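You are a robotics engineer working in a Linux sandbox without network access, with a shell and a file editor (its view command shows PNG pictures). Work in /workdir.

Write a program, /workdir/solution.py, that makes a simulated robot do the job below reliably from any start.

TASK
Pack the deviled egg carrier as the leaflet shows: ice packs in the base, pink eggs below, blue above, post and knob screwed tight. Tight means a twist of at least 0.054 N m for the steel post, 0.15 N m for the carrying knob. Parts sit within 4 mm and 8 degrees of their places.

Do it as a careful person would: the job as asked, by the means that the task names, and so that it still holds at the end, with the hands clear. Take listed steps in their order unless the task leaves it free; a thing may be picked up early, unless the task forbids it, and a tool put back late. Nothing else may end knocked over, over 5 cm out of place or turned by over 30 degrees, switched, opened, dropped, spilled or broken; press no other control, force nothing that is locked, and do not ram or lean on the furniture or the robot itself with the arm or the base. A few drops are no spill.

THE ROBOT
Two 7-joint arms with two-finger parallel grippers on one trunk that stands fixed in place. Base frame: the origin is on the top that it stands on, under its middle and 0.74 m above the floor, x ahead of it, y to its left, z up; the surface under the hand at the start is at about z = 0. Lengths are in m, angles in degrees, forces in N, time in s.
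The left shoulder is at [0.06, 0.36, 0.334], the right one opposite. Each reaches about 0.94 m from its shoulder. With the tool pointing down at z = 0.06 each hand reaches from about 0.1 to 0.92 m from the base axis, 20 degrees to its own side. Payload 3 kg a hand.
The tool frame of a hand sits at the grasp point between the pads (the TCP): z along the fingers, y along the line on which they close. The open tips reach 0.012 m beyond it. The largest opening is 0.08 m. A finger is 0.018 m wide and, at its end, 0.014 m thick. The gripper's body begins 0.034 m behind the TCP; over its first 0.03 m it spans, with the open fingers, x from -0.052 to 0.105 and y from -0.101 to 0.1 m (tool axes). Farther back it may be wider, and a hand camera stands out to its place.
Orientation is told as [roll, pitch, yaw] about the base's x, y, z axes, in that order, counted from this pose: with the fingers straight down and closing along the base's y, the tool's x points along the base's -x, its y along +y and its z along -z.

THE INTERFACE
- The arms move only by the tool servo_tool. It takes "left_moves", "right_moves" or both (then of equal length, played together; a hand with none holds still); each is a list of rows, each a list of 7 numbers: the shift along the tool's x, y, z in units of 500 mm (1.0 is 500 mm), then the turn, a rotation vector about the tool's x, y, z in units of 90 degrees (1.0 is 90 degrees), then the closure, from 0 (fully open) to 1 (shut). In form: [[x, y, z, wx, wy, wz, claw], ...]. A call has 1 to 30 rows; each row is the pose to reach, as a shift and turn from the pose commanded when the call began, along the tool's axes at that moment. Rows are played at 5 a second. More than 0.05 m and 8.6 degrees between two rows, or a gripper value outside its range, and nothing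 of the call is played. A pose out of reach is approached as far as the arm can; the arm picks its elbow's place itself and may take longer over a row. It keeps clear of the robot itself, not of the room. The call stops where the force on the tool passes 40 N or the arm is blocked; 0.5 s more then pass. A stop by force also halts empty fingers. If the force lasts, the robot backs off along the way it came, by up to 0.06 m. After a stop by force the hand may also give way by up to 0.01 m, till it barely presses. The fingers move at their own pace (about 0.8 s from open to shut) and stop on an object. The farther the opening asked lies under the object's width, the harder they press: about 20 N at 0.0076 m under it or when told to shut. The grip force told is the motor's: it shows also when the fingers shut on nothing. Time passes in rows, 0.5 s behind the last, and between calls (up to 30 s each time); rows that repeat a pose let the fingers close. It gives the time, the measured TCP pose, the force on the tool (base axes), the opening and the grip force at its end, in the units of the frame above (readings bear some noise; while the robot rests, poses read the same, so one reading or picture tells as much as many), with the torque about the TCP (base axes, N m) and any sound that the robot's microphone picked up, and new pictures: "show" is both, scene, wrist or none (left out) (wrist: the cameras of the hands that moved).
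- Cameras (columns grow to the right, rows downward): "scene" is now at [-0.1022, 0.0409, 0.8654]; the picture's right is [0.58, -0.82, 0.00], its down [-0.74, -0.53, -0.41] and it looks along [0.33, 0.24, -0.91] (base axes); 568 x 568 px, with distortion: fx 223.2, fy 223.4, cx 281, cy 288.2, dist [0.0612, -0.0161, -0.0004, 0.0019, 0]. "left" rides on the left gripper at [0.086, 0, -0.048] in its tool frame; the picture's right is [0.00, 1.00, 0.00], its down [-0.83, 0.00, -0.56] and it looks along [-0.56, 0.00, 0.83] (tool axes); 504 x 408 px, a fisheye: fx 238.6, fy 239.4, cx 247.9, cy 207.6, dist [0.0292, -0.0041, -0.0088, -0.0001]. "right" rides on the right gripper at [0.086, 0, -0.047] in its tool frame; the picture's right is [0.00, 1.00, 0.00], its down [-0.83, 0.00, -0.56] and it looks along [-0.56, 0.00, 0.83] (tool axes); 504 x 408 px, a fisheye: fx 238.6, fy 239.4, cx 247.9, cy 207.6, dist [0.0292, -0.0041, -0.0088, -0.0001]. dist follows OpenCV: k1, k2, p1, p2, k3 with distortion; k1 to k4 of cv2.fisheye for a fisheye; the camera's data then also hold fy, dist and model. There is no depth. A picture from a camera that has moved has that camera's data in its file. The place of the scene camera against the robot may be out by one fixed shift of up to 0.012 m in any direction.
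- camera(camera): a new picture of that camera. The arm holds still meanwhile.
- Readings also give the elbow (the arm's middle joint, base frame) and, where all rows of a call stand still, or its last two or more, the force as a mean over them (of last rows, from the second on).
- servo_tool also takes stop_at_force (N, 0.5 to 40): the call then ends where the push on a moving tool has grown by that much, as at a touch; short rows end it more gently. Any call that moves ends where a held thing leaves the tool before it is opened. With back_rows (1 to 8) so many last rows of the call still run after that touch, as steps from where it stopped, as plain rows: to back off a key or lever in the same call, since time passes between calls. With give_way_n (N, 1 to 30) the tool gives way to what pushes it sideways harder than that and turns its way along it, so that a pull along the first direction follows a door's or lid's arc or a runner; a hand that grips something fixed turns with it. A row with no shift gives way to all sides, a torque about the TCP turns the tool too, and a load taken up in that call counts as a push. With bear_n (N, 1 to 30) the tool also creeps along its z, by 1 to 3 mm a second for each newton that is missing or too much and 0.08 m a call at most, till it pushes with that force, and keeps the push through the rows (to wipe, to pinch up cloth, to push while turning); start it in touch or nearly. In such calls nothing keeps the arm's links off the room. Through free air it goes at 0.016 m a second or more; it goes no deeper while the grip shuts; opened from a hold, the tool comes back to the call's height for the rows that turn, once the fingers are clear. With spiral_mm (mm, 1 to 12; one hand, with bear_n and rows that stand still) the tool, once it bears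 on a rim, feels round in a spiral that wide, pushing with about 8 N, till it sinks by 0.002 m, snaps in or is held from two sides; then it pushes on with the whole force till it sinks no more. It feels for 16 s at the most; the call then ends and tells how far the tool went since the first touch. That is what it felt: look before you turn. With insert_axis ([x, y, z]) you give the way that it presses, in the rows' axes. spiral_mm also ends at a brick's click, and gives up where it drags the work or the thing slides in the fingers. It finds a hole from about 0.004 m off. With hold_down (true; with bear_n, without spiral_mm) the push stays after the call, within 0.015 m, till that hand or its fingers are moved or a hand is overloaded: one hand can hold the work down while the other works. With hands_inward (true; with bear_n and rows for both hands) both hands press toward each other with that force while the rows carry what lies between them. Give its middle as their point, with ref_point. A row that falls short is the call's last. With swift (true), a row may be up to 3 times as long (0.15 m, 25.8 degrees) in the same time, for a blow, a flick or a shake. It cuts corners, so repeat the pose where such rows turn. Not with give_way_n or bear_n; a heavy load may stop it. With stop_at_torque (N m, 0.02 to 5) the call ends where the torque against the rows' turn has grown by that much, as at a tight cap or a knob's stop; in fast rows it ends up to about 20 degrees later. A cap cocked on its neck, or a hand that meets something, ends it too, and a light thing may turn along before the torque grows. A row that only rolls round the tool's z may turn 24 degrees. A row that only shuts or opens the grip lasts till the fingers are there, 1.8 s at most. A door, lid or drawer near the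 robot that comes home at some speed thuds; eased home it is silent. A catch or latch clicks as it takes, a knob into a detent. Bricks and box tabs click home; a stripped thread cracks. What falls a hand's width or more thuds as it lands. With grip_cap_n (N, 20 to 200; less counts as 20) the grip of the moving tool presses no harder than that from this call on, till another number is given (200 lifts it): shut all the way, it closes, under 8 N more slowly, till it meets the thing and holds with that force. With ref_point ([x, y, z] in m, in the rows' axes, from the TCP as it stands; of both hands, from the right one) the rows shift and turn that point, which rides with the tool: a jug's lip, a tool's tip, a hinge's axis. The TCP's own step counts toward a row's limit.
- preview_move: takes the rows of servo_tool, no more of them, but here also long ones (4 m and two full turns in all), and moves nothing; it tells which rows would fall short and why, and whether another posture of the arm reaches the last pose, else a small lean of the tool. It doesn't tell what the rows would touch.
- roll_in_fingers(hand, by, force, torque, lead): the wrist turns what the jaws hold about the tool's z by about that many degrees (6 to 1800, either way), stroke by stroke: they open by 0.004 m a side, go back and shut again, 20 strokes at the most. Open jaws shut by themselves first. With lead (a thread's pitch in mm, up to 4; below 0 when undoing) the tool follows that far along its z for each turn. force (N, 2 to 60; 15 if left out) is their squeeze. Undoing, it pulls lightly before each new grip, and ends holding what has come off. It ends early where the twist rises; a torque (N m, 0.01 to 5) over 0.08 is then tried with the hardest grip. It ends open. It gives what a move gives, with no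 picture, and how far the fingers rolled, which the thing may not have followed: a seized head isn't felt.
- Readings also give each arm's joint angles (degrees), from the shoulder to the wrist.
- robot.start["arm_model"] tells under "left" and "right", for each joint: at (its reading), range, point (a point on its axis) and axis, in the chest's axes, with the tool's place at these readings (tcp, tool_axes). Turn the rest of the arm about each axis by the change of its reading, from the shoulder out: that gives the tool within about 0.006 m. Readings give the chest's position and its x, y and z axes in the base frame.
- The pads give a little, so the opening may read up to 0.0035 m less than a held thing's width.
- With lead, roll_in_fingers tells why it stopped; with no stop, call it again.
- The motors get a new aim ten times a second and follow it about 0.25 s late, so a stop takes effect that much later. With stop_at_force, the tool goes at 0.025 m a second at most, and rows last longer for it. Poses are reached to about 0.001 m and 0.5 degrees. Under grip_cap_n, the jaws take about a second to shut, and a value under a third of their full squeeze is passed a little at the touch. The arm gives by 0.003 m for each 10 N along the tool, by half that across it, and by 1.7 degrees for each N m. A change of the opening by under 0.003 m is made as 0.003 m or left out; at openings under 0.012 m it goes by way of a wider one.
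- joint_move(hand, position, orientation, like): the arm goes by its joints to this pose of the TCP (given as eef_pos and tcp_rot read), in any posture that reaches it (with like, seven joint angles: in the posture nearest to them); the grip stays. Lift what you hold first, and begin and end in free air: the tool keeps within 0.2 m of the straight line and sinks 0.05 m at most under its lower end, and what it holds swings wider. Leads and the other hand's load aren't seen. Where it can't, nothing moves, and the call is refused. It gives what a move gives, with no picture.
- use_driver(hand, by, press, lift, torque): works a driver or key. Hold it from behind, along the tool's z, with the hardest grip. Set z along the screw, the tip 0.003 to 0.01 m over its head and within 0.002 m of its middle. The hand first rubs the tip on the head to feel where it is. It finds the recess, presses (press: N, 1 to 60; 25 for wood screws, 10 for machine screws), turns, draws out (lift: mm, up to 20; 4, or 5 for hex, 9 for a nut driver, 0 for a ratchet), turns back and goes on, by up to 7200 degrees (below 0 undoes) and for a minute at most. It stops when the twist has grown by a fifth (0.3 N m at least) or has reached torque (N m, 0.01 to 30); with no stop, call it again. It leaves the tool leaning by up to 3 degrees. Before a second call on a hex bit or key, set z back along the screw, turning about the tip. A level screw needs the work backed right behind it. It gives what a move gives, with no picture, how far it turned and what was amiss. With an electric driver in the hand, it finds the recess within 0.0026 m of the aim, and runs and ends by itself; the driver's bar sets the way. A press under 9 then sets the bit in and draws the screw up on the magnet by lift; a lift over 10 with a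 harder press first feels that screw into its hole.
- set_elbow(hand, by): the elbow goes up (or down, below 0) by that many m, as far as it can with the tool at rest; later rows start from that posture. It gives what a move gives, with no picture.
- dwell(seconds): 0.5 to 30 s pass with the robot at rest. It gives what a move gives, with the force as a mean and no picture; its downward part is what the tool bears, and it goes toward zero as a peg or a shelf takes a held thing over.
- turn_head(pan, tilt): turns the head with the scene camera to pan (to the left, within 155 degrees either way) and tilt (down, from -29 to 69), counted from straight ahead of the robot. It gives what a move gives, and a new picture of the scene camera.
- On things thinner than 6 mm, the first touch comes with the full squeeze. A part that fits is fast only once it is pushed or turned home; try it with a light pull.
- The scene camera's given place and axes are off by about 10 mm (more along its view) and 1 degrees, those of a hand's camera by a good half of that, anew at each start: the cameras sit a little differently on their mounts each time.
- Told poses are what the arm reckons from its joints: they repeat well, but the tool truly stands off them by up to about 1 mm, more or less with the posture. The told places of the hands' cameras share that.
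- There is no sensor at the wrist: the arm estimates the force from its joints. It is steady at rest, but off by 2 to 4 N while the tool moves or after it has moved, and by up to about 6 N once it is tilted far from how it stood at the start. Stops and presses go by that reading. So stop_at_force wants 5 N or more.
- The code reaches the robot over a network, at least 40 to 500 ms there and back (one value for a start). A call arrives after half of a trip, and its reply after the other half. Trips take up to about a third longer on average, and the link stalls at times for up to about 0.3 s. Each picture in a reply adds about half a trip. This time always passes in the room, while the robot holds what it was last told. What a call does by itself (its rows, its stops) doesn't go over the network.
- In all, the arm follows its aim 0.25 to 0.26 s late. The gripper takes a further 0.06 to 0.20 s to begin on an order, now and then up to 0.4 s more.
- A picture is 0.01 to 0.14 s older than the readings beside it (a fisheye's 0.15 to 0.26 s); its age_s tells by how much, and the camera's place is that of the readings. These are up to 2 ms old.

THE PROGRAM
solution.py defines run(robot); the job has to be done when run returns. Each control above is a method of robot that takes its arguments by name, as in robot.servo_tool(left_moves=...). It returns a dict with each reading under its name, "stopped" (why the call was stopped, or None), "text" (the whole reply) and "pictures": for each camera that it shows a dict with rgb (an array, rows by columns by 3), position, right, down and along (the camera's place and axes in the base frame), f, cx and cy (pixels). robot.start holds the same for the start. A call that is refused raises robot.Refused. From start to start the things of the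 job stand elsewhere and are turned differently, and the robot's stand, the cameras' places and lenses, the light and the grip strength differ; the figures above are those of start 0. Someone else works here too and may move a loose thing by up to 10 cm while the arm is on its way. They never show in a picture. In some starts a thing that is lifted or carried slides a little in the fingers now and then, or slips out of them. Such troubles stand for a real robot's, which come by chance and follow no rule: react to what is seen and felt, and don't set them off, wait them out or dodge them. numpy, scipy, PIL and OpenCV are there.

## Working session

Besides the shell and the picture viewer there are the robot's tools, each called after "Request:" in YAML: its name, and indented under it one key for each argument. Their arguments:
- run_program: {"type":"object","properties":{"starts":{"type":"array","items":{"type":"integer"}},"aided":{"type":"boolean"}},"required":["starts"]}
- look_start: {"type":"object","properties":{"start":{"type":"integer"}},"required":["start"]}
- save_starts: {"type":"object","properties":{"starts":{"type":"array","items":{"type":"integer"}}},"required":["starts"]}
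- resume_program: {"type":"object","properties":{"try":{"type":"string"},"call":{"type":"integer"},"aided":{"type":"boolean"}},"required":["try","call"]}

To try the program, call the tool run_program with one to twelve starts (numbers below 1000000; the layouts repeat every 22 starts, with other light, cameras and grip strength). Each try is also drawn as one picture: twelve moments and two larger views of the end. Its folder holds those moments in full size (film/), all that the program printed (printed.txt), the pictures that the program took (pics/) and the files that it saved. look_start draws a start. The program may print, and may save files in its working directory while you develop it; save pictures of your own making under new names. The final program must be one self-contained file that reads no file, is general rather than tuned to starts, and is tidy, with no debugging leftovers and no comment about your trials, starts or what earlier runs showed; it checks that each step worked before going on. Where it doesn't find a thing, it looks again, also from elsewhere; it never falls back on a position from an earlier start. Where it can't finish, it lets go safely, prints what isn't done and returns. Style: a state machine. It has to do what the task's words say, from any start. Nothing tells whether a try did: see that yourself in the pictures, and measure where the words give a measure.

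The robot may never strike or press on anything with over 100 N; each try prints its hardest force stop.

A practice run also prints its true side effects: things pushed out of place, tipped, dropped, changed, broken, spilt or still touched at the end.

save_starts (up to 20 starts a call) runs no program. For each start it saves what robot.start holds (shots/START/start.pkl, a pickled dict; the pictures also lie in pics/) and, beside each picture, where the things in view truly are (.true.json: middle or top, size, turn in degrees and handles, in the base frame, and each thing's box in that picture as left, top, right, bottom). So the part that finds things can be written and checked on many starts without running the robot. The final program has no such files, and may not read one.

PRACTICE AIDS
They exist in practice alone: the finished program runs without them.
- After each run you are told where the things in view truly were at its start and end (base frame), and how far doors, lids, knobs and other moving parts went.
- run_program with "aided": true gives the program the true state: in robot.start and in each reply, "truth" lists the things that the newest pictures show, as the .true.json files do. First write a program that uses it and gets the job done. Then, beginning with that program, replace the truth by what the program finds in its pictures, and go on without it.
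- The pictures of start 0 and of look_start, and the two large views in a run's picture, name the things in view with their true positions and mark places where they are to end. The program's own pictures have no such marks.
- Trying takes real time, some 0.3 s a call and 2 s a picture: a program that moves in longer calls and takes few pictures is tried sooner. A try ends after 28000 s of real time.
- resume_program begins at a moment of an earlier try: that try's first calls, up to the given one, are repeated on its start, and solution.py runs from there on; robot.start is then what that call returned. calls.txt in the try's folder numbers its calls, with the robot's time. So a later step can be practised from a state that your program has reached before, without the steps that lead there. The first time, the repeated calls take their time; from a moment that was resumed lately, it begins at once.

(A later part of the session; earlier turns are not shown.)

```bash
cd /workdir && cat dev/t_rod.py && cat src/c_view.py && ls runs | tail -8 && cat dev/q16.py
```

```text
import sys,time; sys.path.insert(0,'/workdir/dev')
from t_look import *
LIE=pose(-.0615,0,.006,pitch=90)
PIECES=((drum(.006,.008,.109),'cool',0),(drum(.004,0,.123),'cool',0))
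ROD=Kind('rod',((.0615,.006,.012,.003),),((carried(LIE,drum(.006,.008,.115)),'cool',0),(carried(LIE,drum(.004,0,.123)),'cool',0)),(.006,.058,.007,.003,.02,'cool'))
ims=[]
for d in sorted(glob.glob('/workdir/runs/054*')):
    R=Run(os.path.basename(d)); g,T,close=final(R); V=[R.view(i) for i in g]; C=[R.view(i) for i in close]
    t=[t for t in T if 'post' in t['name']][0]
    loose,base,walls,stands,clutter=pickle.load(open(d+'/table.pkl','rb'))
    tb=Table(walls); tb.stands=stands; tb.loose=[Thing(KIND[k],f) for k,f in loose if k!='post']; tb.stack=[Thing(BASE,base)]
    xs, ys = np.arange(-.05, walls[0], CELL), np.arange(-.55, walls[1], CELL); taken=np.array(ROBOT_FEET+tb.boxes(tb.lying(TRAY)))
    blk=[fit(POST.outlines,b.frame@POST_IN_BLOCK,views_of(V,b.frame),FLAT/10,hidden=hidden_by(tb.things()))[1] for b in tb.lying(BLOCK)]
    print(d[-7:],t['centre'],t['yaw'],t['tilt'],'block',np.round(blk,2))
    for guess,score in candidates(ROD,V,xs,ys,9):
        if plan_distance(guess[:3,3],taken)[0].min()<.004: continue
        F,a,n=fit(ROD.outlines,guess,views_of(V,guess),FREE*(1,1,.5,.001,.2,1),(7,5,3,2,2))
        e=(F@(0,0,.006,1))[:3]-t['centre']; s=f'    score {score:.2f} agree {a:.2f} err {(e*1000).round()} yaw {yaw_of(F):.0f}'
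        if np.linalg.norm(e)<.03:
            W=views_of(V+C,F,4); F,a,n=fit(ROD.outlines,F,W,FREE*(1,1,.5,.001,.2,1),(5,3,2,2)); e=np.linalg.inv(F)@(*t['centre'],1)-(0,0,.006,1)
            prof=[]
            for v in W:
                x=np.arange(-.07,.0701,.001); P=np.stack([np.stack([x,np.full_like(x,y),np.full_like(x,.006)],1) for y in np.arange(-.012,.0121,.001)])
                ims.append(cv2.resize(v.sample(v.rgb,carried(F,P))[0],None,fx=3,fy=3,interpolation=cv2.INTER_CUBIC))
            s+=f' close {a:.2f} {(e[:3]*1000).round(1)} tilt {tilt_of(F):.1f}'
        print(s)
im=np.vstack([np.hstack(ims[i:i+4]) for i in range(0,len(ims),4)]); cv2.imwrite('/workdir/v/a.png',np.uint8(255*(im/255)**.7)[...,::-1])


# ---------------------------------------------------------------------------------------------------------------------
# Pictures
# ---------------------------------------------------------------------------------------------------------------------

# Each material's range of tints, as log(red / green) and log(blue / green) counted from the table's wood.
TINTS = {'wood': ((.02, .06), (-.1, -.38)), 'white': ((-.27, .37), (-.24, .2)), 'teal': ((-.62, .35), (-2.5, .2)),
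         'navy': ((-.68, .95), (-1., 1.2)), 'blue': ((-.48, .48), (-.68, .68)), 'pink': ((.04, .47), (.3, .56)),
         'yolk': ((-.07, -.6), (0, -1.5)), 'red': ((.6, -.1), (2., .2)), 'green': ((-.7, -.4), (-1.8, -.5))}
SHADES = {'pale': 3, 'dark': -2}


class Camera:
    """What is learnt about one camera: how it truly sits on its mount, and how it renders the table's wood."""

    def __init__(self):
        self.fix = np.zeros(6)
        self.wood = None


class View:
    """One picture with its geometry. Pixels that show the robot itself or the lens's border are masked out."""

    def __init__(self, picture, camera, robot_balls):
        self.camera = camera
        self.rgb = np.asarray(picture['rgb'])
        self.told_place = np.array(picture['position'], float)
        axes = np.array([picture['right'], picture['down'], picture['along']], float).T
        self.told_axes = Rotation.from_matrix(axes).as_matrix()
        self.focal = np.array([picture['f'], picture['fy']])
        self.centre = np.array([picture['cx'], picture['cy']])
        self.dist = np.array(picture['dist'], float)
        self.fisheye = picture['model'] == 'fisheye'
        self.aim()
        self.clear = self.clear_pixels(robot_balls)
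        red, green, blue = cv2.split(np.log(cv2.GaussianBlur(self.rgb.astype(np.float32), (0, 0), .7) + 3))
        self.tint = np.dstack([red - green, blue - green, (red + green + blue) / 3])

    @cached_property
    def shares(self):
        """For each material, how likely each pixel is to show it."""
        tints, weights = self.tint[..., :2] - self.camera.wood[:2].astype(np.float32), []
        for start, end in np.float32(list(TINTS.values())):
            along = ((tints - start) @ (end - start) / ((end - start) ** 2).sum()).clip(0, 1)
            miss = ((tints - start - along[..., None] * (end - start)) ** 2).sum(-1)
            weights.append(1 / (miss + .003) ** 2)
        return dict(zip(TINTS, np.uint8(255 * (weights / np.sum(weights, 0)))))

    def likeness(self, look):
        """An image that is about 1 higher on surfaces of that look than beside them."""
        if look == 'cool':
            return ((np.float32(self.camera.wood[0] - .06) - self.tint[..., 0]) / .2).clip(0, 1)
        if look in SHADES:
            return SHADES[look] * self.tint[..., 2]
        return sum(self.shares[name] / np.float32(255) for name in look.split())

    def aim(self):
        self.place = self.told_place + self.told_axes @ self.camera.fix[:3]
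        self.axes = self.told_axes @ cv2.Rodrigues(self.camera.fix[3:])[0]

    def project(self, points):
        seen, k = (points - self.place) @ self.axes, self.dist
        if self.fisheye:
            radius = np.hypot(seen[..., 0], seen[..., 1]) + 1e-12
            angle = np.arctan2(radius, seen[..., 2])
            bent = angle * np.polyval([*k[3::-1], 1], np.minimum(angle, 1.3) ** 2)
            return seen[..., :2] * (bent / radius)[..., None] * self.focal + self.centre
        flat = seen[..., :2] / np.maximum(seen[..., 2:], 1e-3)
        square = (flat ** 2).sum(-1, keepdims=True)
        bent = flat * np.polyval([k[4], k[1], k[0], 1], np.minimum(square, 3.5))
        return (bent + 2 * flat * (flat @ k[[3, 2]])[..., None] + square * k[[3, 2]]) * self.focal + self.centre

    def sight(self, pixels):
        """Directions of a hand camera's pixels, in the camera's own axes."""
        flat = (pixels - self.centre) / self.focal
        bent = np.linalg.norm(flat, axis=-1, keepdims=True) + 1e-12
        angle = bent
        for _ in range(6):
            angle = bent / np.polyval([*self.dist[3::-1], 1], angle ** 2)
        return np.concatenate([flat * np.sin(angle) / bent, np.cos(angle)], -1)

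    def clear_pixels(self, robot_balls):
        clear = np.full(self.rgb.shape[:2], 0 if self.fisheye else 1, np.uint8)
        if self.fisheye:
            cv2.circle(clear, tuple(int(v) for v in self.centre), int(1.08 * self.focal[0]), 1, -1)
            clear[int(self.centre[1] + .58 * self.focal[1]):] = 0
        clear[:2] = clear[-2:] = clear[:, :2] = clear[:, -2:] = 0
        turns = np.linspace(0, 2 * np.pi, 12, endpoint=False)
        for *middle, radius in robot_balls:
            way = np.array(middle) - self.place
            if way @ self.axes[:, 2] > radius / 2 and np.linalg.norm(way) > 1.5 * radius:
                across = np.linalg.svd(way[None])[2][1:]
                rim = middle + 1.1 * radius * np.column_stack([np.cos(turns), np.sin(turns)]) @ across
                cv2.fillPoly(clear, [self.project(rim).clip(-3000, 3000).round().astype(np.int32)], 0)
        return clear

    def sample(self, image, points, pixels=None):
        """An image's values where points are seen, and whether they are in clear view."""
        pixels = self.project(points) if pixels is None else pixels
        grid = pixels.reshape(len(pixels), -1, 2).clip(-9, 3000).astype(np.float32)
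        values = cv2.remap(image, grid, None, cv2.INTER_LINEAR).reshape(pixels.shape[:-1] + image.shape[2:])
        return values, cv2.remap(self.clear, grid, None, cv2.INTER_NEAREST).reshape(pixels.shape[:-1]) > 0


def table_grid(xs, ys, height=0.):
    return np.stack([*np.meshgrid(xs, ys, indexing='ij'), np.full((len(xs), len(ys)), height)], -1)


def learn_wood(views):
    """Notes for each camera the tint of the table, which is the reddest of the large surfaces that it sees."""
    grid = table_grid(np.arange(.05, .7, .01), np.arange(-.4, .9, .01))
    for camera in {view.camera for view in views}:
        samples = [view.sample(view.tint, grid) for view in views if view.camera is camera]
        tints = np.vstack([tint[seen] for tint, seen in samples] + [np.zeros((1, 3))])
        low, high = np.percentile(tints[:, 0], (65, 90))
        camera.wood = np.median(tints[(tints[:, 0] >= low) & (tints[:, 0] <= high)], 0)


def find_walls(views):
    """The x of the back wall and the y of the left wall: the lines at which the table's wood ends. None if unseen."""
    lines = np.arange(0, 1.1, .003), np.arange(-.6, 1.4, .003)
    support = [np.zeros(len(line)) for line in lines]
    for view in views:
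        tint, seen = view.sample(view.tint, table_grid(*lines))
        red = cv2.blur(tint[..., 0] - view.camera.wood[0], (3, 3))
        for axis in (0, 1):
            inner, outer = np.roll(red, 3, axis), np.roll(red, -3, axis)
            wood = seen & (np.abs(red) < .09)
            ends = np.roll(wood, 3, axis) & np.roll(wood, 8, axis) & np.roll(seen, -3, axis) & (inner - outer > .08)
            beyond = np.roll(wood, -12, axis)
            support[axis] += ((inner - outer).clip(0, .2) / .2 * ends - 2 * beyond).sum(1 - axis)
    support = [np.convolve(counts, np.ones(3) / 3, 'same') for counts in support]
    if min(counts.max() for counts in support) < 12:
        return None
    return np.array([line[np.argmax(counts)] for line, counts in zip(lines, support)])
056_start1
056_start5
056_start6
056_start9
057_start14
057_start16
057_start5
057_start6
def topple(p, kind, which, tilts, height):
    joints = lambda: {h: p.rig.joints(h) for h in HANDS}
    fall = [f for f in FALLS if f.kind is kind][which]
    for thing in p.table.lying(kind):
        if getattr(thing, 'dropped', 0): continue
        hands = [min(HANDS, key=lambda hand: unease(hand, thing.frame[:3, 3]))]
        spots = p.planner.free_spots(thing, hands, [carrier_box(p.table.base.frame, .03)])[:8]
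        places = [spot @ turn @ pose(z=height, yaw=yaw_of(fall.hold)) for spot in spots for turn in like_turns(kind)]
        for tilt in tilts:
            H = replace(HANDLING[kind], grips=fallen_grips(replace(fall, lie=SAME, width=.0293 if kind is PACK else fall.width)))
            p.plan, p.step = p.planner.direct(thing, Goal([x @ (fall.rest(tilt) if tilt > 0 else pose(z=.012, roll=-tilt)) for x in places], .02), p.planner.takes(thing, handling=H), joints()), None
            if p.plan is None: continue
            try:
                if p.take() != p.put: continue
                hand = p.plan.hand; p.travel(hand, p.plan.put.raised, p.loaded_space()); p.rig.set_opening(hand, p.plan.grip.width + .02); p.taken_at = None
                p.rig.glide(hand, shifted(p.rig.tool(hand), (0, 0, .05)))
            except Trouble as t:
                p.say('trouble ' + str(t)); p.draw_back(); return
            thing.dropped = 1; thing.frame = level(p.plan.put.tool @ np.linalg.inv(p.plan.grip.tool), 0.); return

def probe(p):
    p.get_bearings(); p.survey(); p.table.mishandled |= {KNOB, PINK, BLUE, PACK}
    for a in TOPPLE: topple(p, *a)
    truth = {}; look = p.rig.call
    def call(name, **k):
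        r = look(name, **k)
        if name == 'camera' and 'truth' in r: truth['last'] = truth.get('last', []) + r['truth']
        return r
    p.rig.call = call; survey = p.survey
    def survey_():
        truth.clear(); out = survey()
        T = sorted({(t['name'][:8], t['tilt'], *np.round(t['centre'][:2], 2).tolist()) for t in truth.get('last', []) if t.get('tilt', 0) > 12 and 'leaf' not in t['name']})
        p.say('trouble? true ' + ' '.join(f'{n[:4]}{a}' for n, a, x, y in T) + ' | seen ' + ' '.join(f'{t.kind.name[:4]}{np.degrees(np.arccos(t.frame[2,2].clip(-1,1))):.0f}' for t in p.table.loose if t.frame[2, 2] < .97))
        return out
    def survey2():
        if state['fresh']: return choose
        state['rounds'] += 1; state['fresh'] = True
        return survey_()
    def choose():
        for thing in p.table.loose if state["rounds"] < 3 else ():
            if toppled(thing.frame) and getattr(thing, 'tried', 0) < 2 and state.get(thing.kind, 0) < 4:
                thing.tried = getattr(thing, 'tried', 0) + 1; state[thing.kind] = state.get(thing.kind, 0) + 1
                p.plan, p.step = p.planner.righting(thing, {h: p.rig.joints(h) for h in HANDS}), None
                if p.plan:
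                    aim = p.plan.put.tool @ np.linalg.inv(p.plan.grip.tool); state['acted'] = True
                    p.say(f'trouble? RIGHT {p.plan.thing.kind.name} to {np.degrees(np.arccos(aim[2,2].clip(-1,1))):.0f} leans {tilt_of(p.plan.take.tool):.0f} {tilt_of(p.plan.put.tool):.0f}')
                    return p.take if p.plan.grip.width else p.drag
                p.say(f'trouble? NO PLAN {thing.kind.name}'); thing.tried = 2
        if state.pop('acted', 0): state['fresh'] = False; return survey2
    put = p.put
    def put_():
        out = put(); p.plan.thing.tried = 2; return out
    state = dict(fresh=False, rounds=0); put_.__name__ = 'put'; p.put = put_
    survey2.__name__ = 'survey'; p.survey = survey2; choose.__name__ = 'choose'; p.choose = choose; p.get_bearings = survey2
    p.run()
TOPPLE = [(PINK, 0, (100, 85), .04), (BLUE, 0, (100, 85), .06), (PINK, 0, (100, 85), .05), (BLUE, 0, (100, 85), .07), (PACK, 0, (-48, -40), .05)]
```

```bash
cd /workdir && cat src/a_arm.py src/f_rig.py
```

```text
"""Packs the deviled egg carrier: ice packs, lower tray, pink eggs, post, upper tray, blue eggs, cover, knob.

Lengths are in metres and angles in degrees unless a name says otherwise. Poses are 4 x 4 matrices in the base frame.
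"""
import contextlib
import heapq
import itertools
from dataclasses import dataclass, replace
from functools import cached_property

import cv2
import numpy as np
from scipy.optimize import least_squares
from scipy.sparse.csgraph import dijkstra
from scipy.spatial.distance import cdist
from scipy.spatial.transform import Rotation

HANDS = ('left', 'right')
OTHER = {'left': 'right', 'right': 'left'}


# ---------------------------------------------------------------------------------------------------------------------
# Poses
# ---------------------------------------------------------------------------------------------------------------------

def spin(axis, radians):
    """Rotation matrices about one coordinate axis, for any array of angles."""
    cos, sin = np.cos(radians), np.sin(radians)
    a, b = (axis + 1) % 3, (axis + 2) % 3
    out = np.zeros(np.shape(radians) + (3, 3))
    out[..., axis, axis] = 1
    out[..., a, a] = out[..., b, b] = cos
    out[..., a, b], out[..., b, a] = -sin, sin
    return out


def pose(x=0., y=0., z=0., yaw=0., pitch=0., roll=0.):
    out = np.eye(4)
    out[:3, :3] = spin(2, np.radians(yaw)) @ spin(1, np.radians(pitch)) @ spin(0, np.radians(roll))
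    out[:3, 3] = x, y, z
    return out


SAME = np.eye(4)
HALF_TURN = pose(yaw=180)
DOWN = np.diag([-1., 1., -1., 1.])


def shifted(frame, by):
    out = frame.copy()
    out[..., :3, 3] += by
    return out


def carried(frame, points):
    return points @ np.swapaxes(frame[..., :3, :3], -1, -2) + frame[..., None, :3, 3]


def yaw_of(frame):
    return float(np.degrees(np.arctan2(frame[1, 0], frame[0, 0])))


def tilt_of(frame):
    return float(np.degrees(np.arccos(min(1., abs(frame[2, 2])))))


def wrapped(angle, period=360.):
    return (angle + period / 2) % period - period / 2


def apart(a, b):
    return float(np.hypot(*(a[:2, 3] - b[:2, 3])))


def turn_between(a, b):
    return float(np.degrees(Rotation.from_matrix(a[:3, :3].T @ b[:3, :3]).magnitude()))


def between(a, b, shares):
    """Poses on the straight way from a to b."""
    shares = np.asarray(shares, float)[:, None]
    turn = Rotation.from_matrix(a[:3, :3].T @ b[:3, :3]).as_rotvec()
    out = np.tile(np.eye(4), (len(shares), 1, 1))
    out[:, :3, :3] = a[:3, :3] @ Rotation.from_rotvec(shares * turn).as_matrix()
    out[:, :3, 3] = a[:3, 3] + shares * (b[:3, 3] - a[:3, 3])
    return out


# ---------------------------------------------------------------------------------------------------------------------
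# The arms: kinematics and shape
# ---------------------------------------------------------------------------------------------------------------------

SHOULDER = {'left': np.array([.06, .36, .334]), 'right': np.array([.06, -.36, .334])}
JOINT_SIGN = {'left': np.array([-1., 1, -1, 1, -1, 1, -1]), 'right': np.ones(7)}
JOINT_LOW = np.array([-164., -99, -164, 6, -164, -33, -209])
JOINT_HIGH = np.array([164., 99, 164, 174, 164, 179, 119])
JOINT_SPARE = np.array([10., 6, 10, 3, 5, 4, 14])
LINK = np.array([[0, 0, 0], [0, 0, 0], [0, 0, .316], [.0825, 0, 0], [-.0825, 0, .384], [0, 0, 0], [-.088, 0, 0]])
TOOL_LENGTH = .207


def link_frames(hand, joints):
    """Frames of the seven links and of the tool, for any array of postures."""
    angles = np.radians(np.asarray(joints, float) * JOINT_SIGN[hand])
    frames = np.zeros(angles.shape[:-1] + (8, 4, 4))
    frames[..., 3, 3] = 1
    axes, place = np.eye(3), SHOULDER[hand]
    for j in range(7):
        place = place + axes @ LINK[j]
        axes = axes @ spin(1 if j % 2 else 2, angles[..., j])
        frames[..., j, :3, :3], frames[..., j, :3, 3] = axes, place
    frames[..., 7, :3, :3], frames[..., 7, :3, 3] = axes, place + axes[..., 2] * TOOL_LENGTH
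    return frames


def tool_at(hand, joints):
    return link_frames(hand, joints)[..., 7, :, :]


def postures(hand, tool, last_joint=None):
    """All postures that reach a tool pose with room to the joint limits, in closed form over the last joint."""
    if last_joint is None:
        last_joint = np.arange(JOINT_LOW[6] + JOINT_SPARE[6], JOINT_HIGH[6] - JOINT_SPARE[6], 3.)
    a7 = np.radians(last_joint * JOINT_SIGN[hand][6])
    wrist_axes = tool[:3, :3] @ spin(2, -a7)
    reach = tool[:3, 3] - tool[:3, 2] * TOOL_LENGTH - wrist_axes @ LINK[6] - SHOULDER[hand]
    upper, fore = np.linalg.norm(LINK[2] + LINK[3]), np.linalg.norm(LINK[4])
    bend = np.arctan2(LINK[3, 0], LINK[2, 2]) + np.arctan2(LINK[3, 0], LINK[4, 2])
    found = []
    with np.errstate(invalid='ignore'):
        a4 = np.pi + bend - np.arccos((upper ** 2 + fore ** 2 - (reach ** 2).sum(1)) / (2 * upper * fore))
        in_fore = (LINK[2] + LINK[3]) @ spin(1, a4) + LINK[4]
        in_wrist = np.einsum('nji,nj->ni', wrist_axes, reach)
        side = np.sign(in_fore[:, 0])
        for flip in (1, -1):
            a6 = (np.arctan2(-in_wrist[:, 0], in_wrist[:, 2])
                  + flip * np.arccos(in_fore[:, 2] / np.hypot(in_wrist[:, 0], in_wrist[:, 2])))
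            turned = np.einsum('nij,nj->ni', spin(1, a6), in_wrist)
            a5 = np.arctan2(-turned[:, 1] * side, turned[:, 0] * side)
            axes = wrist_axes @ spin(1, -a6) @ spin(2, -a5) @ spin(1, -a4)
            for lean in (1, -1):
                a1 = np.arctan2(lean * axes[:, 1, 2], lean * axes[:, 0, 2])
                a2 = lean * np.arccos(np.clip(axes[:, 2, 2], -1, 1))
                a3 = np.arctan2(lean * axes[:, 2, 1], -lean * axes[:, 2, 0])
                found.append(np.stack([a1, a2, a3, a4, a5, a6, a7], 1))
        joints = np.degrees(np.vstack(found)) * JOINT_SIGN[hand]
        joints[:, 5] = (joints[:, 5] + 90) % 360 - 90
        return joints[((joints >= JOINT_LOW + JOINT_SPARE) & (joints <= JOINT_HIGH - JOINT_SPARE)).all(1)]


def strain(joints):
    """How awkward postures are: 0 for an upright, unwound arm that is far from its limits."""
    joints = np.asarray(joints)
    room = np.minimum(joints - JOINT_LOW, JOINT_HIGH - joints) / JOINT_SPARE
    return ((np.abs(joints[..., 2]) + np.abs(joints[..., 4])) / 100 + np.abs(joints[..., 6]) / 600
            + (np.clip(2.5 - room, 0, None) ** 2).sum(-1) / 4)


def balls(start, end, count, radius):
    return np.column_stack([np.linspace(start, end, count), np.full(count, radius)])


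LINK_BALLS = {
    0: balls((0, -.05, -.06), (0, -.05, -.06), 1, .06),
    1: np.vstack([balls((0, -.075, 0), (0, .075, 0), 3, .06), balls((0, 0, .07), (0, 0, .19), 3, .06)]),
    2: np.vstack([balls((0, 0, -.09), (0, 0, -.04), 2, .06), balls((.04, .04, -.025), (.0825, .07, 0), 2, .062)]),
    3: np.vstack([balls((0, 0, 0), (0, -.07, 0), 2, .062), balls((-.05, -.035, .035), (-.0825, 0, .11), 3, .06)]),
    4: np.vstack([balls((0, 0, -.22), (0, .04, -.17), 2, .056), balls((0, .075, -.13), (0, .09, -.06), 3, .036),
                  balls((0, .02, 0), (0, .082, 0), 2, .053)]),
    5: np.vstack([balls((-.04, 0, 0), (-.088, 0, .02), 2, .053), balls((-.088, 0, -.04), (-.088, 0, 0), 2, .05)]),
}
HAND_BALLS = np.vstack([
    balls((-.009, -.09, -.047), (-.009, .09, -.047), 13, .012), balls((.009, -.09, -.047), (.009, .09, -.047), 13, .012),
    balls((0, -.073, -.072), (0, .073, -.072), 7, .031), balls((0, -.073, -.098), (0, .073, -.098), 5, .031),
    balls((-.04, -.007, -.056), (-.04, .007, -.056), 2, .013), balls((-.035, 0, -.075), (.05, 0, -.09), 4, .02),
    balls((.085, 0, -.062), (.097, 0, -.068), 2, .017), balls((.075, 0, -.085), (.095, 0, -.085), 2, .018),
    balls((0, 0, -.135), (0, 0, -.135), 1, .046), balls((0, -.072, -.135), (0, .072, -.135), 5, .026)])
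TRUNK_BALLS = np.vstack([balls((0, 0, .1), (-.1, 0, .87), 16, .035), balls((-.1, 0, .88), (-.1, 0, .88), 1, .07)]
                        + [balls((.06, y, .06), (.06, y, .12), 2, .075) for y in (-.36, .36)]
                        + [balls((.06, y, .17), (.06, y, .26), 4, .06) for y in (-.36, .36)])


def finger_balls(opening):
    one = np.vstack([balls((-.003, .007, .005), (.003, .007, .005), 2, .0072),
                     balls((-.003, .007, -.005), (.003, .007, -.005), 2, .0072),
                     balls((0, .011, -.014), (0, .017, -.026), 2, .0105)]) + (0, opening / 2, 0, 0)
    return np.vstack([one, one * (1, -1, 1, 1)])


def placed_balls(frame, shape):
    centres = carried(frame, shape[..., :3])
    return np.concatenate([centres, np.broadcast_to(shape[..., 3:], centres.shape[:-1] + (1,))], -1)


def arm_balls(hand, frames, links=tuple(LINK_BALLS)):
    """Balls that fill an arm's links. The left arm is the mirror image of the right one."""
    mirror = (1, JOINT_SIGN[hand][0], 1, 1)
    return np.concatenate([placed_balls(frames[..., link, :, :], LINK_BALLS[link] * mirror) for link in links], -2)


def whole_arm(hand, joints):
    frames = link_frames(hand, joints)
    return np.vstack([arm_balls(hand, frames), placed_balls(frames[7], np.vstack([HAND_BALLS, finger_balls(.08)]))])


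def ball_gap(these, those):
    """For each set of moving balls, the least gap to one set of fixed balls."""
    gaps = (cdist(these[..., :3].reshape(-1, 3), those[:, :3]) - those[:, 3]).min(1).reshape(these.shape[:-1])
    return (gaps - these[..., 3]).min(-1)


# ---------------------------------------------------------------------------------------------------------------------
# The robot's controls
# ---------------------------------------------------------------------------------------------------------------------

FULL_OPENING = .08
TOUCH = 7.
LIGHT_GRIP = .35
LEFT_THE_TOOL = 'left the tool'


class Trouble(Exception):
    """A step did not go as planned."""


class Setback(Trouble):
    """Trouble that leaves no doubt about where the things are."""


class Rig:
    """The robot's controls in terms of poses, and its latest readings."""

    def __init__(self, robot):
        self.robot, self.state = robot, dict(robot.start)
        self.cameras = {name: Camera() for name in HANDS + ('scene',)}
        self.asked = {hand: self.opening(hand) for hand in HANDS}
        self.mounts = {}
        for hand in HANDS:
            picture, frame = robot.start['pictures'][hand], np.eye(4)
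            frame[:3] = np.array([picture[key] for key in ('right', 'down', 'along', 'position')]).T
            self.mounts[hand] = np.linalg.inv(self.tool(hand)) @ frame

    def call(self, name, **arguments):
        try:
            reply = getattr(self.robot, name)(**arguments)
        except self.robot.Refused as refusal:
            raise Setback(f'{name} was refused: {refusal}') from refusal
        self.state.update(reply)
        return reply

    def tool(self, hand):
        roll, pitch, yaw = self.state[hand + '_tcp_rot']
        return pose(*self.state[hand + '_eef_pos'], yaw, pitch, roll) @ DOWN

    def joints(self, hand):
        return np.array(self.state[hand + '_joint angles'], float)

    def opening(self, hand):
        return float(self.state[hand + '_gripper_width'])

    def grip_force(self, hand):
        return float(self.state[hand + '_grip_force'])

    def pinching(self, hand):
        """Whether the fingers press on something. A light grip shows only in some of the readings."""
        for _ in range(6):
            if self.grip_force(hand) >= LIGHT_GRIP:
                return self.opening(hand) > .005
            self.call('dwell', seconds=.5)
        return False

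    def move(self, hand, name, arguments):
        """Makes a move, and takes it up again if a light grip was mistaken for a lost one. Tells why it was stopped."""
        for _ in range(5):
            stopped = self.call(name, **arguments())['stopped']
            if not (stopped and LEFT_THE_TOOL in stopped and self.pinching(hand)):
                break
        return stopped

    def view_of(self, name, picture):
        parts = [TRUNK_BALLS]
        for hand in HANDS:
            if hand == name:
                parts += [arm_balls(hand, link_frames(hand, self.joints(hand)), (0, 1, 2, 3)),
                          placed_balls(self.tool(hand), finger_balls(self.opening(hand))) - (0, 0, 0, .005)]
            else:
                parts.append(whole_arm(hand, self.joints(hand)))
        return View(picture, self.cameras[name], np.vstack(parts) + (0, 0, 0, .008))

    def look(self, name):
        return self.view_of(name, self.call('camera', camera=name)['pictures'][name])

    def aim(self, hand, target, heading, lean, distance):
        """The tool pose at which the hand's camera looks at a point."""
        tool = pose(yaw=heading) @ DOWN @ pose(pitch=lean)
        return shifted(tool, target - (tool @ self.mounts[hand] @ (0, 0, distance, 1))[:3])

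    def swing(self, hand, goal, splits=3):
        """Goes straight in joint space, in pieces so short that the arm has no cause to seek a way of its own."""
        start = self.joints(hand)
        track = tool_at(hand, np.linspace(start, goal, 13))[:, :3, 3]
        bow = np.linalg.norm(track - np.linspace(track[0], track[-1], 13), axis=1).max()
        if not splits or (bow < .12 and track[:, 2].min() > track[[0, -1], 2].min() - .03):
            tool = tool_at(hand, goal) @ DOWN
            angles = Rotation.from_matrix(tool[:3, :3]).as_euler('xyz', True)
            try:
                stopped = self.move(hand, 'joint_move', lambda: dict(
                    hand=hand, position=tool[:3, 3].tolist(), orientation=angles.tolist(), like=goal.tolist()))
            except Setback:
                if not splits:
                    raise
            else:
                if stopped:
                    raise Trouble(f'the {hand} arm was stopped on its way: {stopped}')
                return
        self.swing(hand, (start + goal) / 2, splits - 1)
        self.swing(hand, goal, splits - 1)

    def glide(self, hand, tool):
        """Goes a short way through free air, if it can in the posture that the arm has."""
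        joints = nearest_posture(hand, tool, self.joints(hand), 45)
        if joints is not None:
            with contextlib.suppress(Setback):
                return self.swing(hand, joints, splits=0)
        self.slide(hand, [tool], stop_at_force=2 * TOUCH)

    def rows(self, hand, goals, step):
        start = last = self.tool(hand)
        rows = []
        for goal, length in zip(goals, np.broadcast_to(step, len(goals))):
            count = int(max(np.linalg.norm((goal - last)[:3, 3]) / length, turn_between(last, goal) / 7)) + 1
            for move in np.linalg.inv(start) @ between(last, goal, np.arange(1, count + 1) / count):
                turn = Rotation.from_matrix(move[:3, :3]).as_rotvec()
                rows.append([*(move[:3, 3] / .5).tolist(), *(turn * 2 / np.pi).tolist(),
                             1 - self.asked[hand] / FULL_OPENING])
            last = goal
        return rows

    def slide(self, hand, goals, step=.015, **options):
        """Moves the tool straight from pose to pose, in rows of some length. Tells why it was stopped, if it was."""
        return self.move(hand, 'servo_tool', lambda: {hand + '_moves': self.rows(hand, goals, step), **options})

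    def set_opening(self, hand, opening, **options):
        self.asked[hand] = float(np.clip(opening, 0, FULL_OPENING))
        self.call('servo_tool', **{hand + '_moves': self.rows(hand, [self.tool(hand)], 1.)}, **options)
```

```bash
cd /workdir && cat src/b_room.py; cat dev/rec.py; cat dev/q14.py
```

```text
# ---------------------------------------------------------------------------------------------------------------------
# Free room and ways through it
# ---------------------------------------------------------------------------------------------------------------------

FAR_ENOUGH = .04
ARM_MARGIN = .025
HAND_MARGIN = .003
WALL_MARGIN = .006
TRUNK_MARGIN = .012
TRAVEL_MARGIN = .02
LOAD_TILT = 40.


def box(frame, half_x, half_y, top, corner=0., slope=0.):
    """An upright box that stands on the table, with rounded corners and a top that may rise along its x."""
    return [frame[0, 3], frame[1, 3], np.radians(yaw_of(frame)), half_x, half_y, corner, top, slope]


ROBOT_FEET = [box(pose(0, 0), .075, .045, .12, .02), box(pose(.02, .36), .115, .1, .022, .03),
              box(pose(.02, -.36), .115, .1, .022, .03)]


def plan_distance(points, boxes):
    """Signed distance in plan view between points and boxes, pair by pair, and each point's x along its box."""
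    dx, dy = points[..., 0] - boxes[..., 0], points[..., 1] - boxes[..., 1]
    cos, sin = np.cos(boxes[..., 2]), np.sin(boxes[..., 2])
    along = dx * cos + dy * sin
    qx = np.abs(along) - boxes[..., 3] + boxes[..., 5]
    qy = np.abs(dy * cos - dx * sin) - boxes[..., 4] + boxes[..., 5]
    return np.hypot(qx.clip(0), qy.clip(0)) + np.maximum(qx, qy).clip(None, 0) - boxes[..., 5], along


def box_gap(spheres, boxes):
    """For each set of balls, the least gap to any box, counted up to FAR_ENOUGH."""
    flat = spheres.reshape(-1, 4)
    gaps = np.full(len(flat), FAR_ENOUGH)
    tops = boxes[:, 6] + boxes[:, 7] * boxes[:, 3]
    low = np.flatnonzero(flat[:, 2] - flat[:, 3] < tops.max() + FAR_ENOUGH)
    reach = flat[low, 3:] + FAR_ENOUGH
    near = cdist(flat[low, :2], boxes[:, :2]) < np.hypot(boxes[:, 3], boxes[:, 4]) + reach
    ball, which = np.nonzero(near & (flat[low, 2:3] - reach < tops))
    points, boxes = flat[low[ball]], boxes[which]
    side, along = plan_distance(points, boxes)
    above = (points[:, 2] - boxes[:, 6] - boxes[:, 7] * along) / np.hypot(1, boxes[:, 7])
    distance = np.hypot(side.clip(0), above.clip(0)) + np.maximum(side, above).clip(None, 0)
    np.minimum.at(gaps, low[ball], distance - points[:, 3])
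    return gaps.reshape(spheres.shape[:-1]).min(-1)


def first_of(options):
    return next((option for option in options if option), None)


def hand_shape(opening):
    return np.vstack([HAND_BALLS + (0, 0, 0, HAND_MARGIN), finger_balls(opening)])


class Space:
    """The room that one arm has between the table, the walls, things on the table and the rest of the robot."""

    def __init__(self, hand, walls, boxes, other_joints=None, opening=.08, load=None, load_up=None):
        self.hand, self.walls, self.load_up = hand, walls, load_up
        self.boxes = np.array(ROBOT_FEET + list(boxes))
        self.other = None if other_joints is None else whole_arm(OTHER[hand], other_joints) + (0, 0, 0, .03)
        self.tool_shape = np.vstack([hand_shape(opening)] + ([] if load is None else [load]))

    def room_gap(self, spheres):
        to_walls = (self.walls - WALL_MARGIN - spheres[..., :2]).min(-1)
        gap = np.minimum((np.minimum(to_walls, spheres[..., 2]) - spheres[..., 3]).min(-1), box_gap(spheres, self.boxes))
        return gap if self.other is None else np.minimum(gap, ball_gap(spheres, self.other))

    def tool_gap(self, tools, shapes=None):
        spheres = placed_balls(tools, self.tool_shape if shapes is None else shapes)
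        return np.minimum(self.room_gap(spheres), ball_gap(spheres, TRUNK_BALLS) - TRUNK_MARGIN)

    def arm_gap(self, frames):
        links = self.room_gap(arm_balls(self.hand, frames, (1, 2, 3, 4, 5)) + (0, 0, 0, ARM_MARGIN))
        trunk = ball_gap(arm_balls(self.hand, frames, (2, 3, 4, 5)), TRUNK_BALLS)
        upper = arm_balls(self.hand, frames, (0, 1))[..., None, :, :]
        outer = np.concatenate([arm_balls(self.hand, frames, (4, 5)) + (0, 0, 0, ARM_MARGIN),
                                placed_balls(frames[..., 7, :, :], self.tool_shape[::2])], -2)[..., None, :]
        own = (np.linalg.norm(outer[..., :3] - upper[..., :3], axis=-1) - outer[..., 3] - upper[..., 3]).min((-1, -2))
        return np.minimum(links, np.minimum(trunk, own))

    def gap(self, joints):
        frames = link_frames(self.hand, joints)
        return np.minimum(self.tool_gap(frames[..., 7, :, :]), self.arm_gap(frames))

    def free_postures(self, tool, margin=0., count=40):
        """The least strained postures at a tool pose whose links keep clear, best first."""
        options = postures(self.hand, tool)
        options = options[np.argsort(strain(options))]
        options = options[::len(options) // count + 1]
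        return options[self.arm_gap(link_frames(self.hand, options)) > margin] if len(options) else options

    def route(self, start, goal, tries=120, headroom=np.inf):
        """Postures that lead from start to goal through free room, with the tool no higher than some way over both."""
        ends = np.array([start, goal])
        tools, end_gaps, end_tilt = tool_at(self.hand, ends), self.gap(ends), self.load_tilt(ends).max()

        def passable(joints):
            eased = (end_gaps - .002 + .0006 * cdist(joints, ends, 'chebyshev')).min(1)
            return ((self.gap(joints) > np.minimum(eased, TRAVEL_MARGIN))
                    & (self.load_tilt(joints) < end_tilt + LOAD_TILT)
                    & (tool_at(self.hand, joints)[:, 2, 3] < tools[:, 2, 3].max() + headroom))

        def open_line(a, b):
            line = np.linspace(a, b, int(np.abs(b - a) @ (1, 1, .7, .8, .4, .4, .2) / 2.5) + 3)
            return passable(line[2::5]).all() and passable(line).all()

        if open_line(start, goal):
            return [goal]
        escapes = [(0, 0, rise) for rise in (.04, .09, .15, .22, .32)] + [(-.05, 0, .04), (0, -.05, .02)]
        shares = (.3, .5, .7)
        stops = [(shifted(tool, by), end) for tool, end in zip(tools, ends) for by in escapes]
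        stops += [(shifted(tool, (0, 0, rise)), start + share * (goal - start))
                  for tool, share in zip(between(*tools, shares), shares) for rise in (.01, .04, .09, .15)]
        stops = [nearest_posture(self.hand, tool, like) for tool, like in stops]
        nodes = np.array([start, goal] + [joints for joints in stops if joints is not None])
        nodes = np.vstack([ends, nodes[2:][passable(nodes)[2:]]])
        dice = np.random.default_rng(0)
        for spread in (0, 15, 35, 25):
            if spread:
                pairs, share = dice.choice(nodes, (2, 150)), dice.random((150, 1))
                extra = pairs[0] * share + pairs[1] * (1 - share) + dice.normal(0, spread, (150, 7))
                extra = extra.clip(JOINT_LOW + JOINT_SPARE, JOINT_HIGH - JOINT_SPARE)
                nodes = np.vstack([nodes, extra[passable(extra)][:30]])
            way = lazy_search(nodes, open_line, tries)
            if way is not None:
                return way
        return None

    def low_route(self, start, goal):
        """A route on which a load is carried no higher than it has to be, or None."""
        headrooms = (.045, .095, np.inf) if self.load_up is not None else (np.inf,)
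        return first_of(self.route(start, goal, 500, headroom) for headroom in headrooms)

    def load_tilt(self, joints):
        if self.load_up is None:
            return np.zeros(len(joints))
        return np.degrees(np.arccos((tool_at(self.hand, joints)[:, 2, :3] @ self.load_up).clip(-1, 1)))


def nearest_posture(hand, tool, like, within=75.):
    """The posture at a tool pose that is most like a given one, or None if there is only a quite different one."""
    last = (like[6] + np.arange(-45, 45.1, 1.)).clip(JOINT_LOW[6] + JOINT_SPARE[6], JOINT_HIGH[6] - JOINT_SPARE[6])
    options = postures(hand, tool, last)
    options = options[np.abs(options - like).max(1, initial=0) < within]
    return options[np.argmin(((options - like) ** 2).sum(1))] if len(options) else None


def lazy_search(nodes, open_line, tries):
    """The quickest chain from node 0 to node 1, where a link is only tested once the best chain needs it."""
    cost = cdist(nodes, nodes, 'chebyshev') + .2 * cdist(nodes, nodes) + 40
    cost[0, 1] = cost[1, 0] = 0
    tested = set()
    for _ in range(tries):
        before = dijkstra(cost, indices=1, return_predecessors=True)[1]
        if before[0] < 0:
            return None
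        chain = [0]
        while chain[-1] != 1:
            chain.append(before[chain[-1]])
        for a, b in zip(chain, chain[1:]):
            if (a, b) not in tested and not open_line(nodes[a], nodes[b]):
                cost[a, b] = cost[b, a] = 0
                break
            tested.add((a, b))
        else:
            return list(nodes[chain[1:]])
    return None


class Recorder:
    """Development only: logs every call and reply, and every close fit."""
    def __init__(self, robot):
        import time
        self.r, self.start, self.Refused, self.log, self.t0, self.clock = robot, robot.start, robot.Refused, [('start', {}, robot.start)], time.time(), time.time
        self.fits, self.notes, self.marks = [], [], []
        if not all(h in (robot.start.get('pictures') or {}) for h in HANDS):
            pictures = {h: self.camera(camera=h)['pictures'][h] for h in HANDS}
            self.start = dict(self.dwell(seconds=.5), pictures=pictures); self.log[0] = ('start', {}, self.start)
    def __getattr__(self, name):
        def call(**k):
            try:
                reply = getattr(self.r, name)(**k)
            except self.Refused as e:
                self.log.append((name, k, str(e))); self.notes.append((len(self.log) - 1, 'refused ' + str(e)[:150])); raise
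            self.log.append((name, k, reply)); return reply
        return call
    def save(self, rig):
        import pickle, time, resource
        cams = {n: (c.fix, c.wood) for n, c in rig.cameras.items()}
        pickle.dump(self.log, open('log.pkl', 'wb')); pickle.dump(dict(fits=self.fits, notes=self.notes, cams=cams, marks=self.marks), open('dev.pkl', 'wb'))
        open('notes.txt', 'w').write('\n'.join(f'{i:4d} {n}' for i, n in self.notes) + '\n')
        print('calls', len(self.log), 'real', round(self.clock() - self.t0), 'cpu', round(time.process_time()), 'MB', resource.getrusage(resource.RUSAGE_SELF).ru_maxrss // 1024)


def snapshot(packer):
    t = packer.table; plain = lambda things: [dict(vars(x), kind=x.kind.name, frame=x.frame.tolist()) for x in things]
    return dict(walls=t.walls.tolist(), stands=np.array(t.stands).tolist(), clutter=np.array(t.clutter).tolist(), loose=plain(t.loose), stack=plain(t.stack),
                parked={h: j.tolist() for h, j in packer.parked.items()}, cams={n: (c.fix.tolist(), None if c.wood is None else c.wood.tolist()) for n, c in packer.rig.cameras.items()})


def restore(packer, s):
    kinds = {k.name: k for k in (BASE, PACK, TRAY, PINK, BLUE, POST, COVER, KNOB, BLOCK, BOARD)}
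    made = lambda things: [Thing(**{k: v for k, v in dict(x, kind=kinds[x['kind']], frame=np.array(x['frame'])).items() if k in Thing.__dataclass_fields__}) for x in things]
    t = packer.table = Table(np.array(s['walls'])); t.stands, t.clutter, t.loose, t.stack = s['stands'], s['clutter'], made(s['loose']), made(s['stack'])
    packer.tuned = True; packer.parked.update({h: np.array(j) for h, j in s['parked'].items()}); packer.planner = Planner(t, packer.parked)
    for n, (fix, wood) in s['cams'].items(): packer.rig.cameras[n].fix, packer.rig.cameras[n].wood = np.array(fix), None if wood is None else np.array(wood)


def run(robot):
    import sys, traceback
    rec = Recorder(robot); packer = Packer(rec); G = globals(); plain = G['sighted']; look = packer.rig.look
    def looked(name):
        view = look(name); view.index = len(rec.log) - 1; return view
    def logged(thing, views, table, *a, **k):
        out = plain(thing, views, table, *a, **k)
        f = sys._getframe(1); f = f.f_back if f.f_code.co_name == 'look_for' else f
        rec.fits.append(dict(state=f.f_code.co_name, step=len(table.stack), held=packer.taken_at is not None and packer.plan.thing is thing, kind=thing.kind.name, guess=thing.frame.copy(), views=[getattr(v, 'index', None) for v in views], args=a, kw=k, out=out,
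                             others=[(t.kind.name, t.frame.copy()) for t in table.things([thing])]))
        return out
    def say(words):
        rec.notes.append((len(rec.log) - 1, f'{packer.rig.state["time"]:5.0f} s  {words}'))
        if words.startswith(('trouble', 'not ', 'the carrier')): print(rec.notes[-1][1][:110])
    sat = G['sits']
    def sits_(thing, step, table, strict):
        out = sat(thing, step, table, strict); off = np.linalg.inv(nearest_seat(thing, step, table)) @ thing.frame
        if sys._getframe(1).f_code.co_name == 'check': say(f'   off by {(off[:3, 3] * 1000).round(1)} mm, turned {wrapped(yaw_of(off), 180):.1f}, tilted {tilt_of(off):.1f} {out}')
        return out
    G['sits'] = sits_
    chosen = G['next_move']
    def moved(planner, joints):
        p, step = chosen(planner, joints)
        if p: say(f'PLAN {p.hand} {p.thing.kind.name} at {p.thing.frame[:3, 3].round(3)} lean {tilt_of(p.take.tool):.0f} width {p.grip.width:.3f} cost {p.cost:.1f} ' + ('' if step else f'to {p.put.tool[:2, 3].round(3)}'))
        return p, step
    choose = packer.choose
    def choose_():
        rec.marks.append((packer.rig.state['time'], snapshot(packer)))
        if len(packer.table.stack) >= G.get('STOP_AT', 99): return None
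        return choose()
    choose_.__name__ = 'choose'
    packer.rig.look, G['sighted'], packer.say, G['next_move'], packer.choose = looked, logged, say, moved, choose_
    if 'RESUME' in G:
        restore(packer, G['RESUME']); packer.get_bearings = choose_
    try:
        G['probe'](packer) if 'probe' in G else packer.run()
    except Exception:
        rec.notes.append((len(rec.log) - 1, traceback.format_exc())); print(traceback.format_exc()[-600:])
    finally:
        rec.save(packer.rig)

def spill(p, share):
    """Carries the held thing some share of the way to its goal and lets it fall while moving."""
    rig, plan = p.rig, p.plan; hand = plan.hand
    way = p.loaded_space().route(rig.joints(hand), plan.put.raised, tries=500)
    track = np.vstack([np.linspace(a, b, 30) for a, b in zip([rig.joints(hand)] + way, way)]); tools = tool_at(hand, track)
    run = np.append(0, np.cumsum(np.linalg.norm(np.diff(tools[:, :3, 3], axis=0), axis=1)))
    at = lambda s: int(min(np.searchsorted(run, s), len(run) - 1)); s = share * min(run[-1], .2)
    if at(s - .03) > 0: rig.swing(hand, track[at(s - .03)])
    first = rig.rows(hand, [tools[at(s)]], .025); both = rig.rows(hand, [tools[at(s)], tools[at(s + .04)], tools[at(s + .04)]], .025)
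    for r in both[max(len(first) - 1, 0):]: r[6] = 1 - (plan.grip.width + .012) / .08
    rig.call('servo_tool', **{hand + '_moves': both[:30]}); rig.asked[hand] = plan.grip.width + .012
    return tools[at(s)]

def probe(p):
    dice = np.random.default_rng(int(sum(p.rig.state['pictures']['left']['rgb'][100, :, 0].astype(int)))); put = p.put
    def put_():
        kind = p.plan.thing.kind
        if kind in FAULTS and (p.step or kind is BASE) and p.loaded_space().route(p.rig.joints(p.plan.hand), p.plan.put.raised):
            FAULTS.remove(kind); hand = p.plan.hand; at = spill(p, dice.uniform(.3, 1)); p.rig.set_opening(hand, 0.); p.taken_at = None
            T = [t for t in p.rig.call('camera', camera='scene').get('truth', []) + p.rig.call('camera', camera=hand).get('truth', []) if kind.name.split()[0] in t['name']]
            t = min(T, key=lambda t: np.hypot(*(np.array(t['centre'][:2]) - at[:2, 3]))) if T else None
            raise Trouble(f"DROP {kind.name} " + (f"{((np.linalg.inv(p.table.base.frame) @ np.r_[t['centre'], 1])[:3] * 1000).round()} tilt {t['tilt']}" if t else ''))
        return put()
    put_.__name__ = 'put'; p.put = put_
    p.run()
```

```bash
cd /workdir && sed -i 's/candidates(ROD,V,xs,ys,9)/candidates(ROD,V,xs,ys,90)/; s/taken=np.array(ROBOT_FEET+tb.boxes(tb.lying(TRAY)))/taken=np.array(ROBOT_FEET+tb.boxes(tb.lying(BOARD)))/; s/if plan_distance(guess\[:3,3\],taken)\[0\].min()<.004: continue/if plan_distance(guess[:3,3],taken)[0].min()<.004 or apart(guess,base)>SPREAD: continue/; s/^        print(s)/        if a>.35 or np.linalg.norm(e[:3])<.03: print(s)/' dev/t_rod.py && time python3 dev/t_rod.py 2>&1 | tail -60; cat dev/t_look.py; cat dev/q15.py
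```

```text
_start0 [0.322, 0.287, 0.006] 3.0 90 block [0.19]
    score 0.46 agree 0.36 err [  1.  -3. -10.] yaw 93 close 0.35 [5.  2.  3.7] tilt 0.4
    score 0.26 agree 0.45 err [ 349. -154.    1.] yaw 107
_start1 [0.253, -0.076, 0.016] -158.0 90 block [0.21]
start10 [0.288, 0.185, 0.008] 60.0 88 block [0.25]
    score 0.44 agree 0.31 err [-6.  8. -2.] yaw 150 close 0.32 [-10.1   2.5   0.6] tilt 1.2
    score 0.33 agree 0.24 err [ 24. -15.  -2.] yaw 144 close 0.22 [27.4  1.6  2.1] tilt 0.7
start15 [0.356, 0.34, 0.006] 160.0 90 block [0.23]
    score 0.45 agree 0.38 err [13. 28. -2.] yaw 70
    score 0.42 agree 0.46 err [6. 7. 2.] yaw 69 close 0.56 [-9.7  0.2 -1.2] tilt 0.1
start16 [0.32, 0.212, 0.062] -58.0 0 block [0.22]
_start4 [0.29, 0.157, 0.013] -65.0 83 block [0.15]
_start6 [0.328, 0.3, 0.006] 164.0 90 block [0.21]
    score 0.40 agree 0.41 err [11. 24.  0.] yaw 74 close 0.39 [-24.2   1.    4.6] tilt 1.1
    score 0.32 agree 0.38 err [201. 462.  -0.] yaw 92
_start9 [0.336, -0.138, 0.008] 132.0 88 block [0.16]
    score 0.40 agree 0.31 err [4. 7. 1.] yaw 41 close 0.18 [-9.9 -0.1 -2.8] tilt 0.6
import sys; sys.path.insert(0,'/workdir/dev')
from fits import *
def crop(v,c,half=.075,size=250):
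    uv=v.project(np.array(c)[None])[0]; r=half*v.focal[0]/np.linalg.norm(v.place-c); s=size/2/r
    im=cv2.warpAffine(v.rgb,np.array([[s,0,size/2-uv[0]*s],[0,s,size/2-uv[1]*s]]),(size,size),flags=cv2.INTER_CUBIC)
    return np.uint8(255*(im/max(np.percentile(im,99),1)).clip(0,1)**.85)
def final(R):
    g=surveys(R)[-1]; T={}
    for i in range(g[0],len(R.log)):
        for t in (R.log[i][2].get('truth') or []) if isinstance(R.log[i][2],dict) else []: T[t['name'],tuple(np.round(t['centre'],2))]=t
    return g,list(T.values()),[i for i in range(g[-1]+1,len(R.log)) if R.log[i][0]=='camera']
if __name__=='__main__':
    ims=[]
    for d in sorted(glob.glob('/workdir/runs/054*')):
        R=Run(os.path.basename(d)); g,T,close=final(R); V=[R.view(i) for i in g+close]
        for t in T:
            if sys.argv[1] in t['name'] and (t['tilt']>45 or 'post' in t['name']):
                print(d[-7:],t)
                for v in views_of(V,pose(*t['centre']),int(sys.argv[3])): ims.append(crop(v,t['centre'],float(sys.argv[2])))
    sheet(ims,cols=6)

def spill(p, share):
    """Carries the held thing some share of the way to its goal and lets it fall while moving."""
    rig, plan = p.rig, p.plan; hand = plan.hand
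    way = p.loaded_space().low_route(rig.joints(hand), plan.put.raised)
    track = np.vstack([np.linspace(a, b, 30) for a, b in zip([rig.joints(hand)] + way, way)]); tools = tool_at(hand, track)
    run = np.append(0, np.cumsum(np.linalg.norm(np.diff(tools[:, :3, 3], axis=0), axis=1)))
    at = lambda s: int(min(np.searchsorted(run, s), len(run) - 1)); s = share * min(run[-1], .2)
    if at(s - .03) > 0: rig.swing(hand, track[at(s - .03)])
    first = rig.rows(hand, [tools[at(s)]], .025); both = rig.rows(hand, [tools[at(s)], tools[at(s + .04)], tools[at(s + .04)]], .025)
    for r in both[max(len(first) - 1, 0):]: r[6] = 1 - (plan.grip.width + .012) / .08
    rig.call('servo_tool', **{hand + '_moves': both[:30]}); rig.asked[hand] = plan.grip.width + .012
    return tools[at(s)]

def drop(p, kind, height, dice, share=None):
    joints = lambda: {h: p.rig.joints(h) for h in HANDS}
    for thing in p.table.lying(kind):
        if getattr(thing, 'dropped', 0): continue
        goal = Goal([p.table.base.frame @ pose(z=height) @ t for t in like_turns(kind)], .03)
        for _ in range(3):
            p.plan, p.step = p.planner.direct(thing, goal, p.planner.takes(thing), joints()), None
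            if p.plan is None: break
            try:
                if p.take() != p.put: continue
                hand = p.plan.hand; at = spill(p, share or dice.uniform(.25, .9)); p.taken_at = None
            except Trouble as t:
                p.say('trouble ' + str(t)); p.draw_back(); break
            T = [t for t in p.rig.call('camera', camera='scene').get('truth', []) + p.rig.call('camera', camera=hand).get('truth', []) if kind.name.split()[-1] in t['name']]
            t = min(T, key=lambda t: np.hypot(*(np.array(t['centre'][:2]) - at[:2, 3]))) if T else None
            p.say(f"trouble DROP {kind.name} z{at[2,3]:.3f} " + (f"{np.round(t['centre'],3)} tilt {t['tilt']}" if t else ''))
            thing.dropped = 1
            if t: thing.frame = pose(*t['centre'][:2], 0, t['yaw'])
            return thing

def probe(p):
    dice = np.random.default_rng(int(sum(p.rig.state['pictures']['left']['rgb'][100, :, 0].astype(int))))
    p.get_bearings(); p.survey(); fallen = []
    for kind, height in ((KNOB, .135), (POST, .05), (PINK, .06), (BLUE, .09), (PACK, .04), (PACK, .04)):
        fallen.append(drop(p, kind, height, dice))
    p.look_round()
    for thing in fallen[:2]:
        if thing:
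            p.circle(min(HANDS, key=lambda h: unease(h, thing.frame[:3, 3])), thing.frame, 0, .18, 2)
real	0m6.048s
user	0m5.900s
sys	0m0.302s
```

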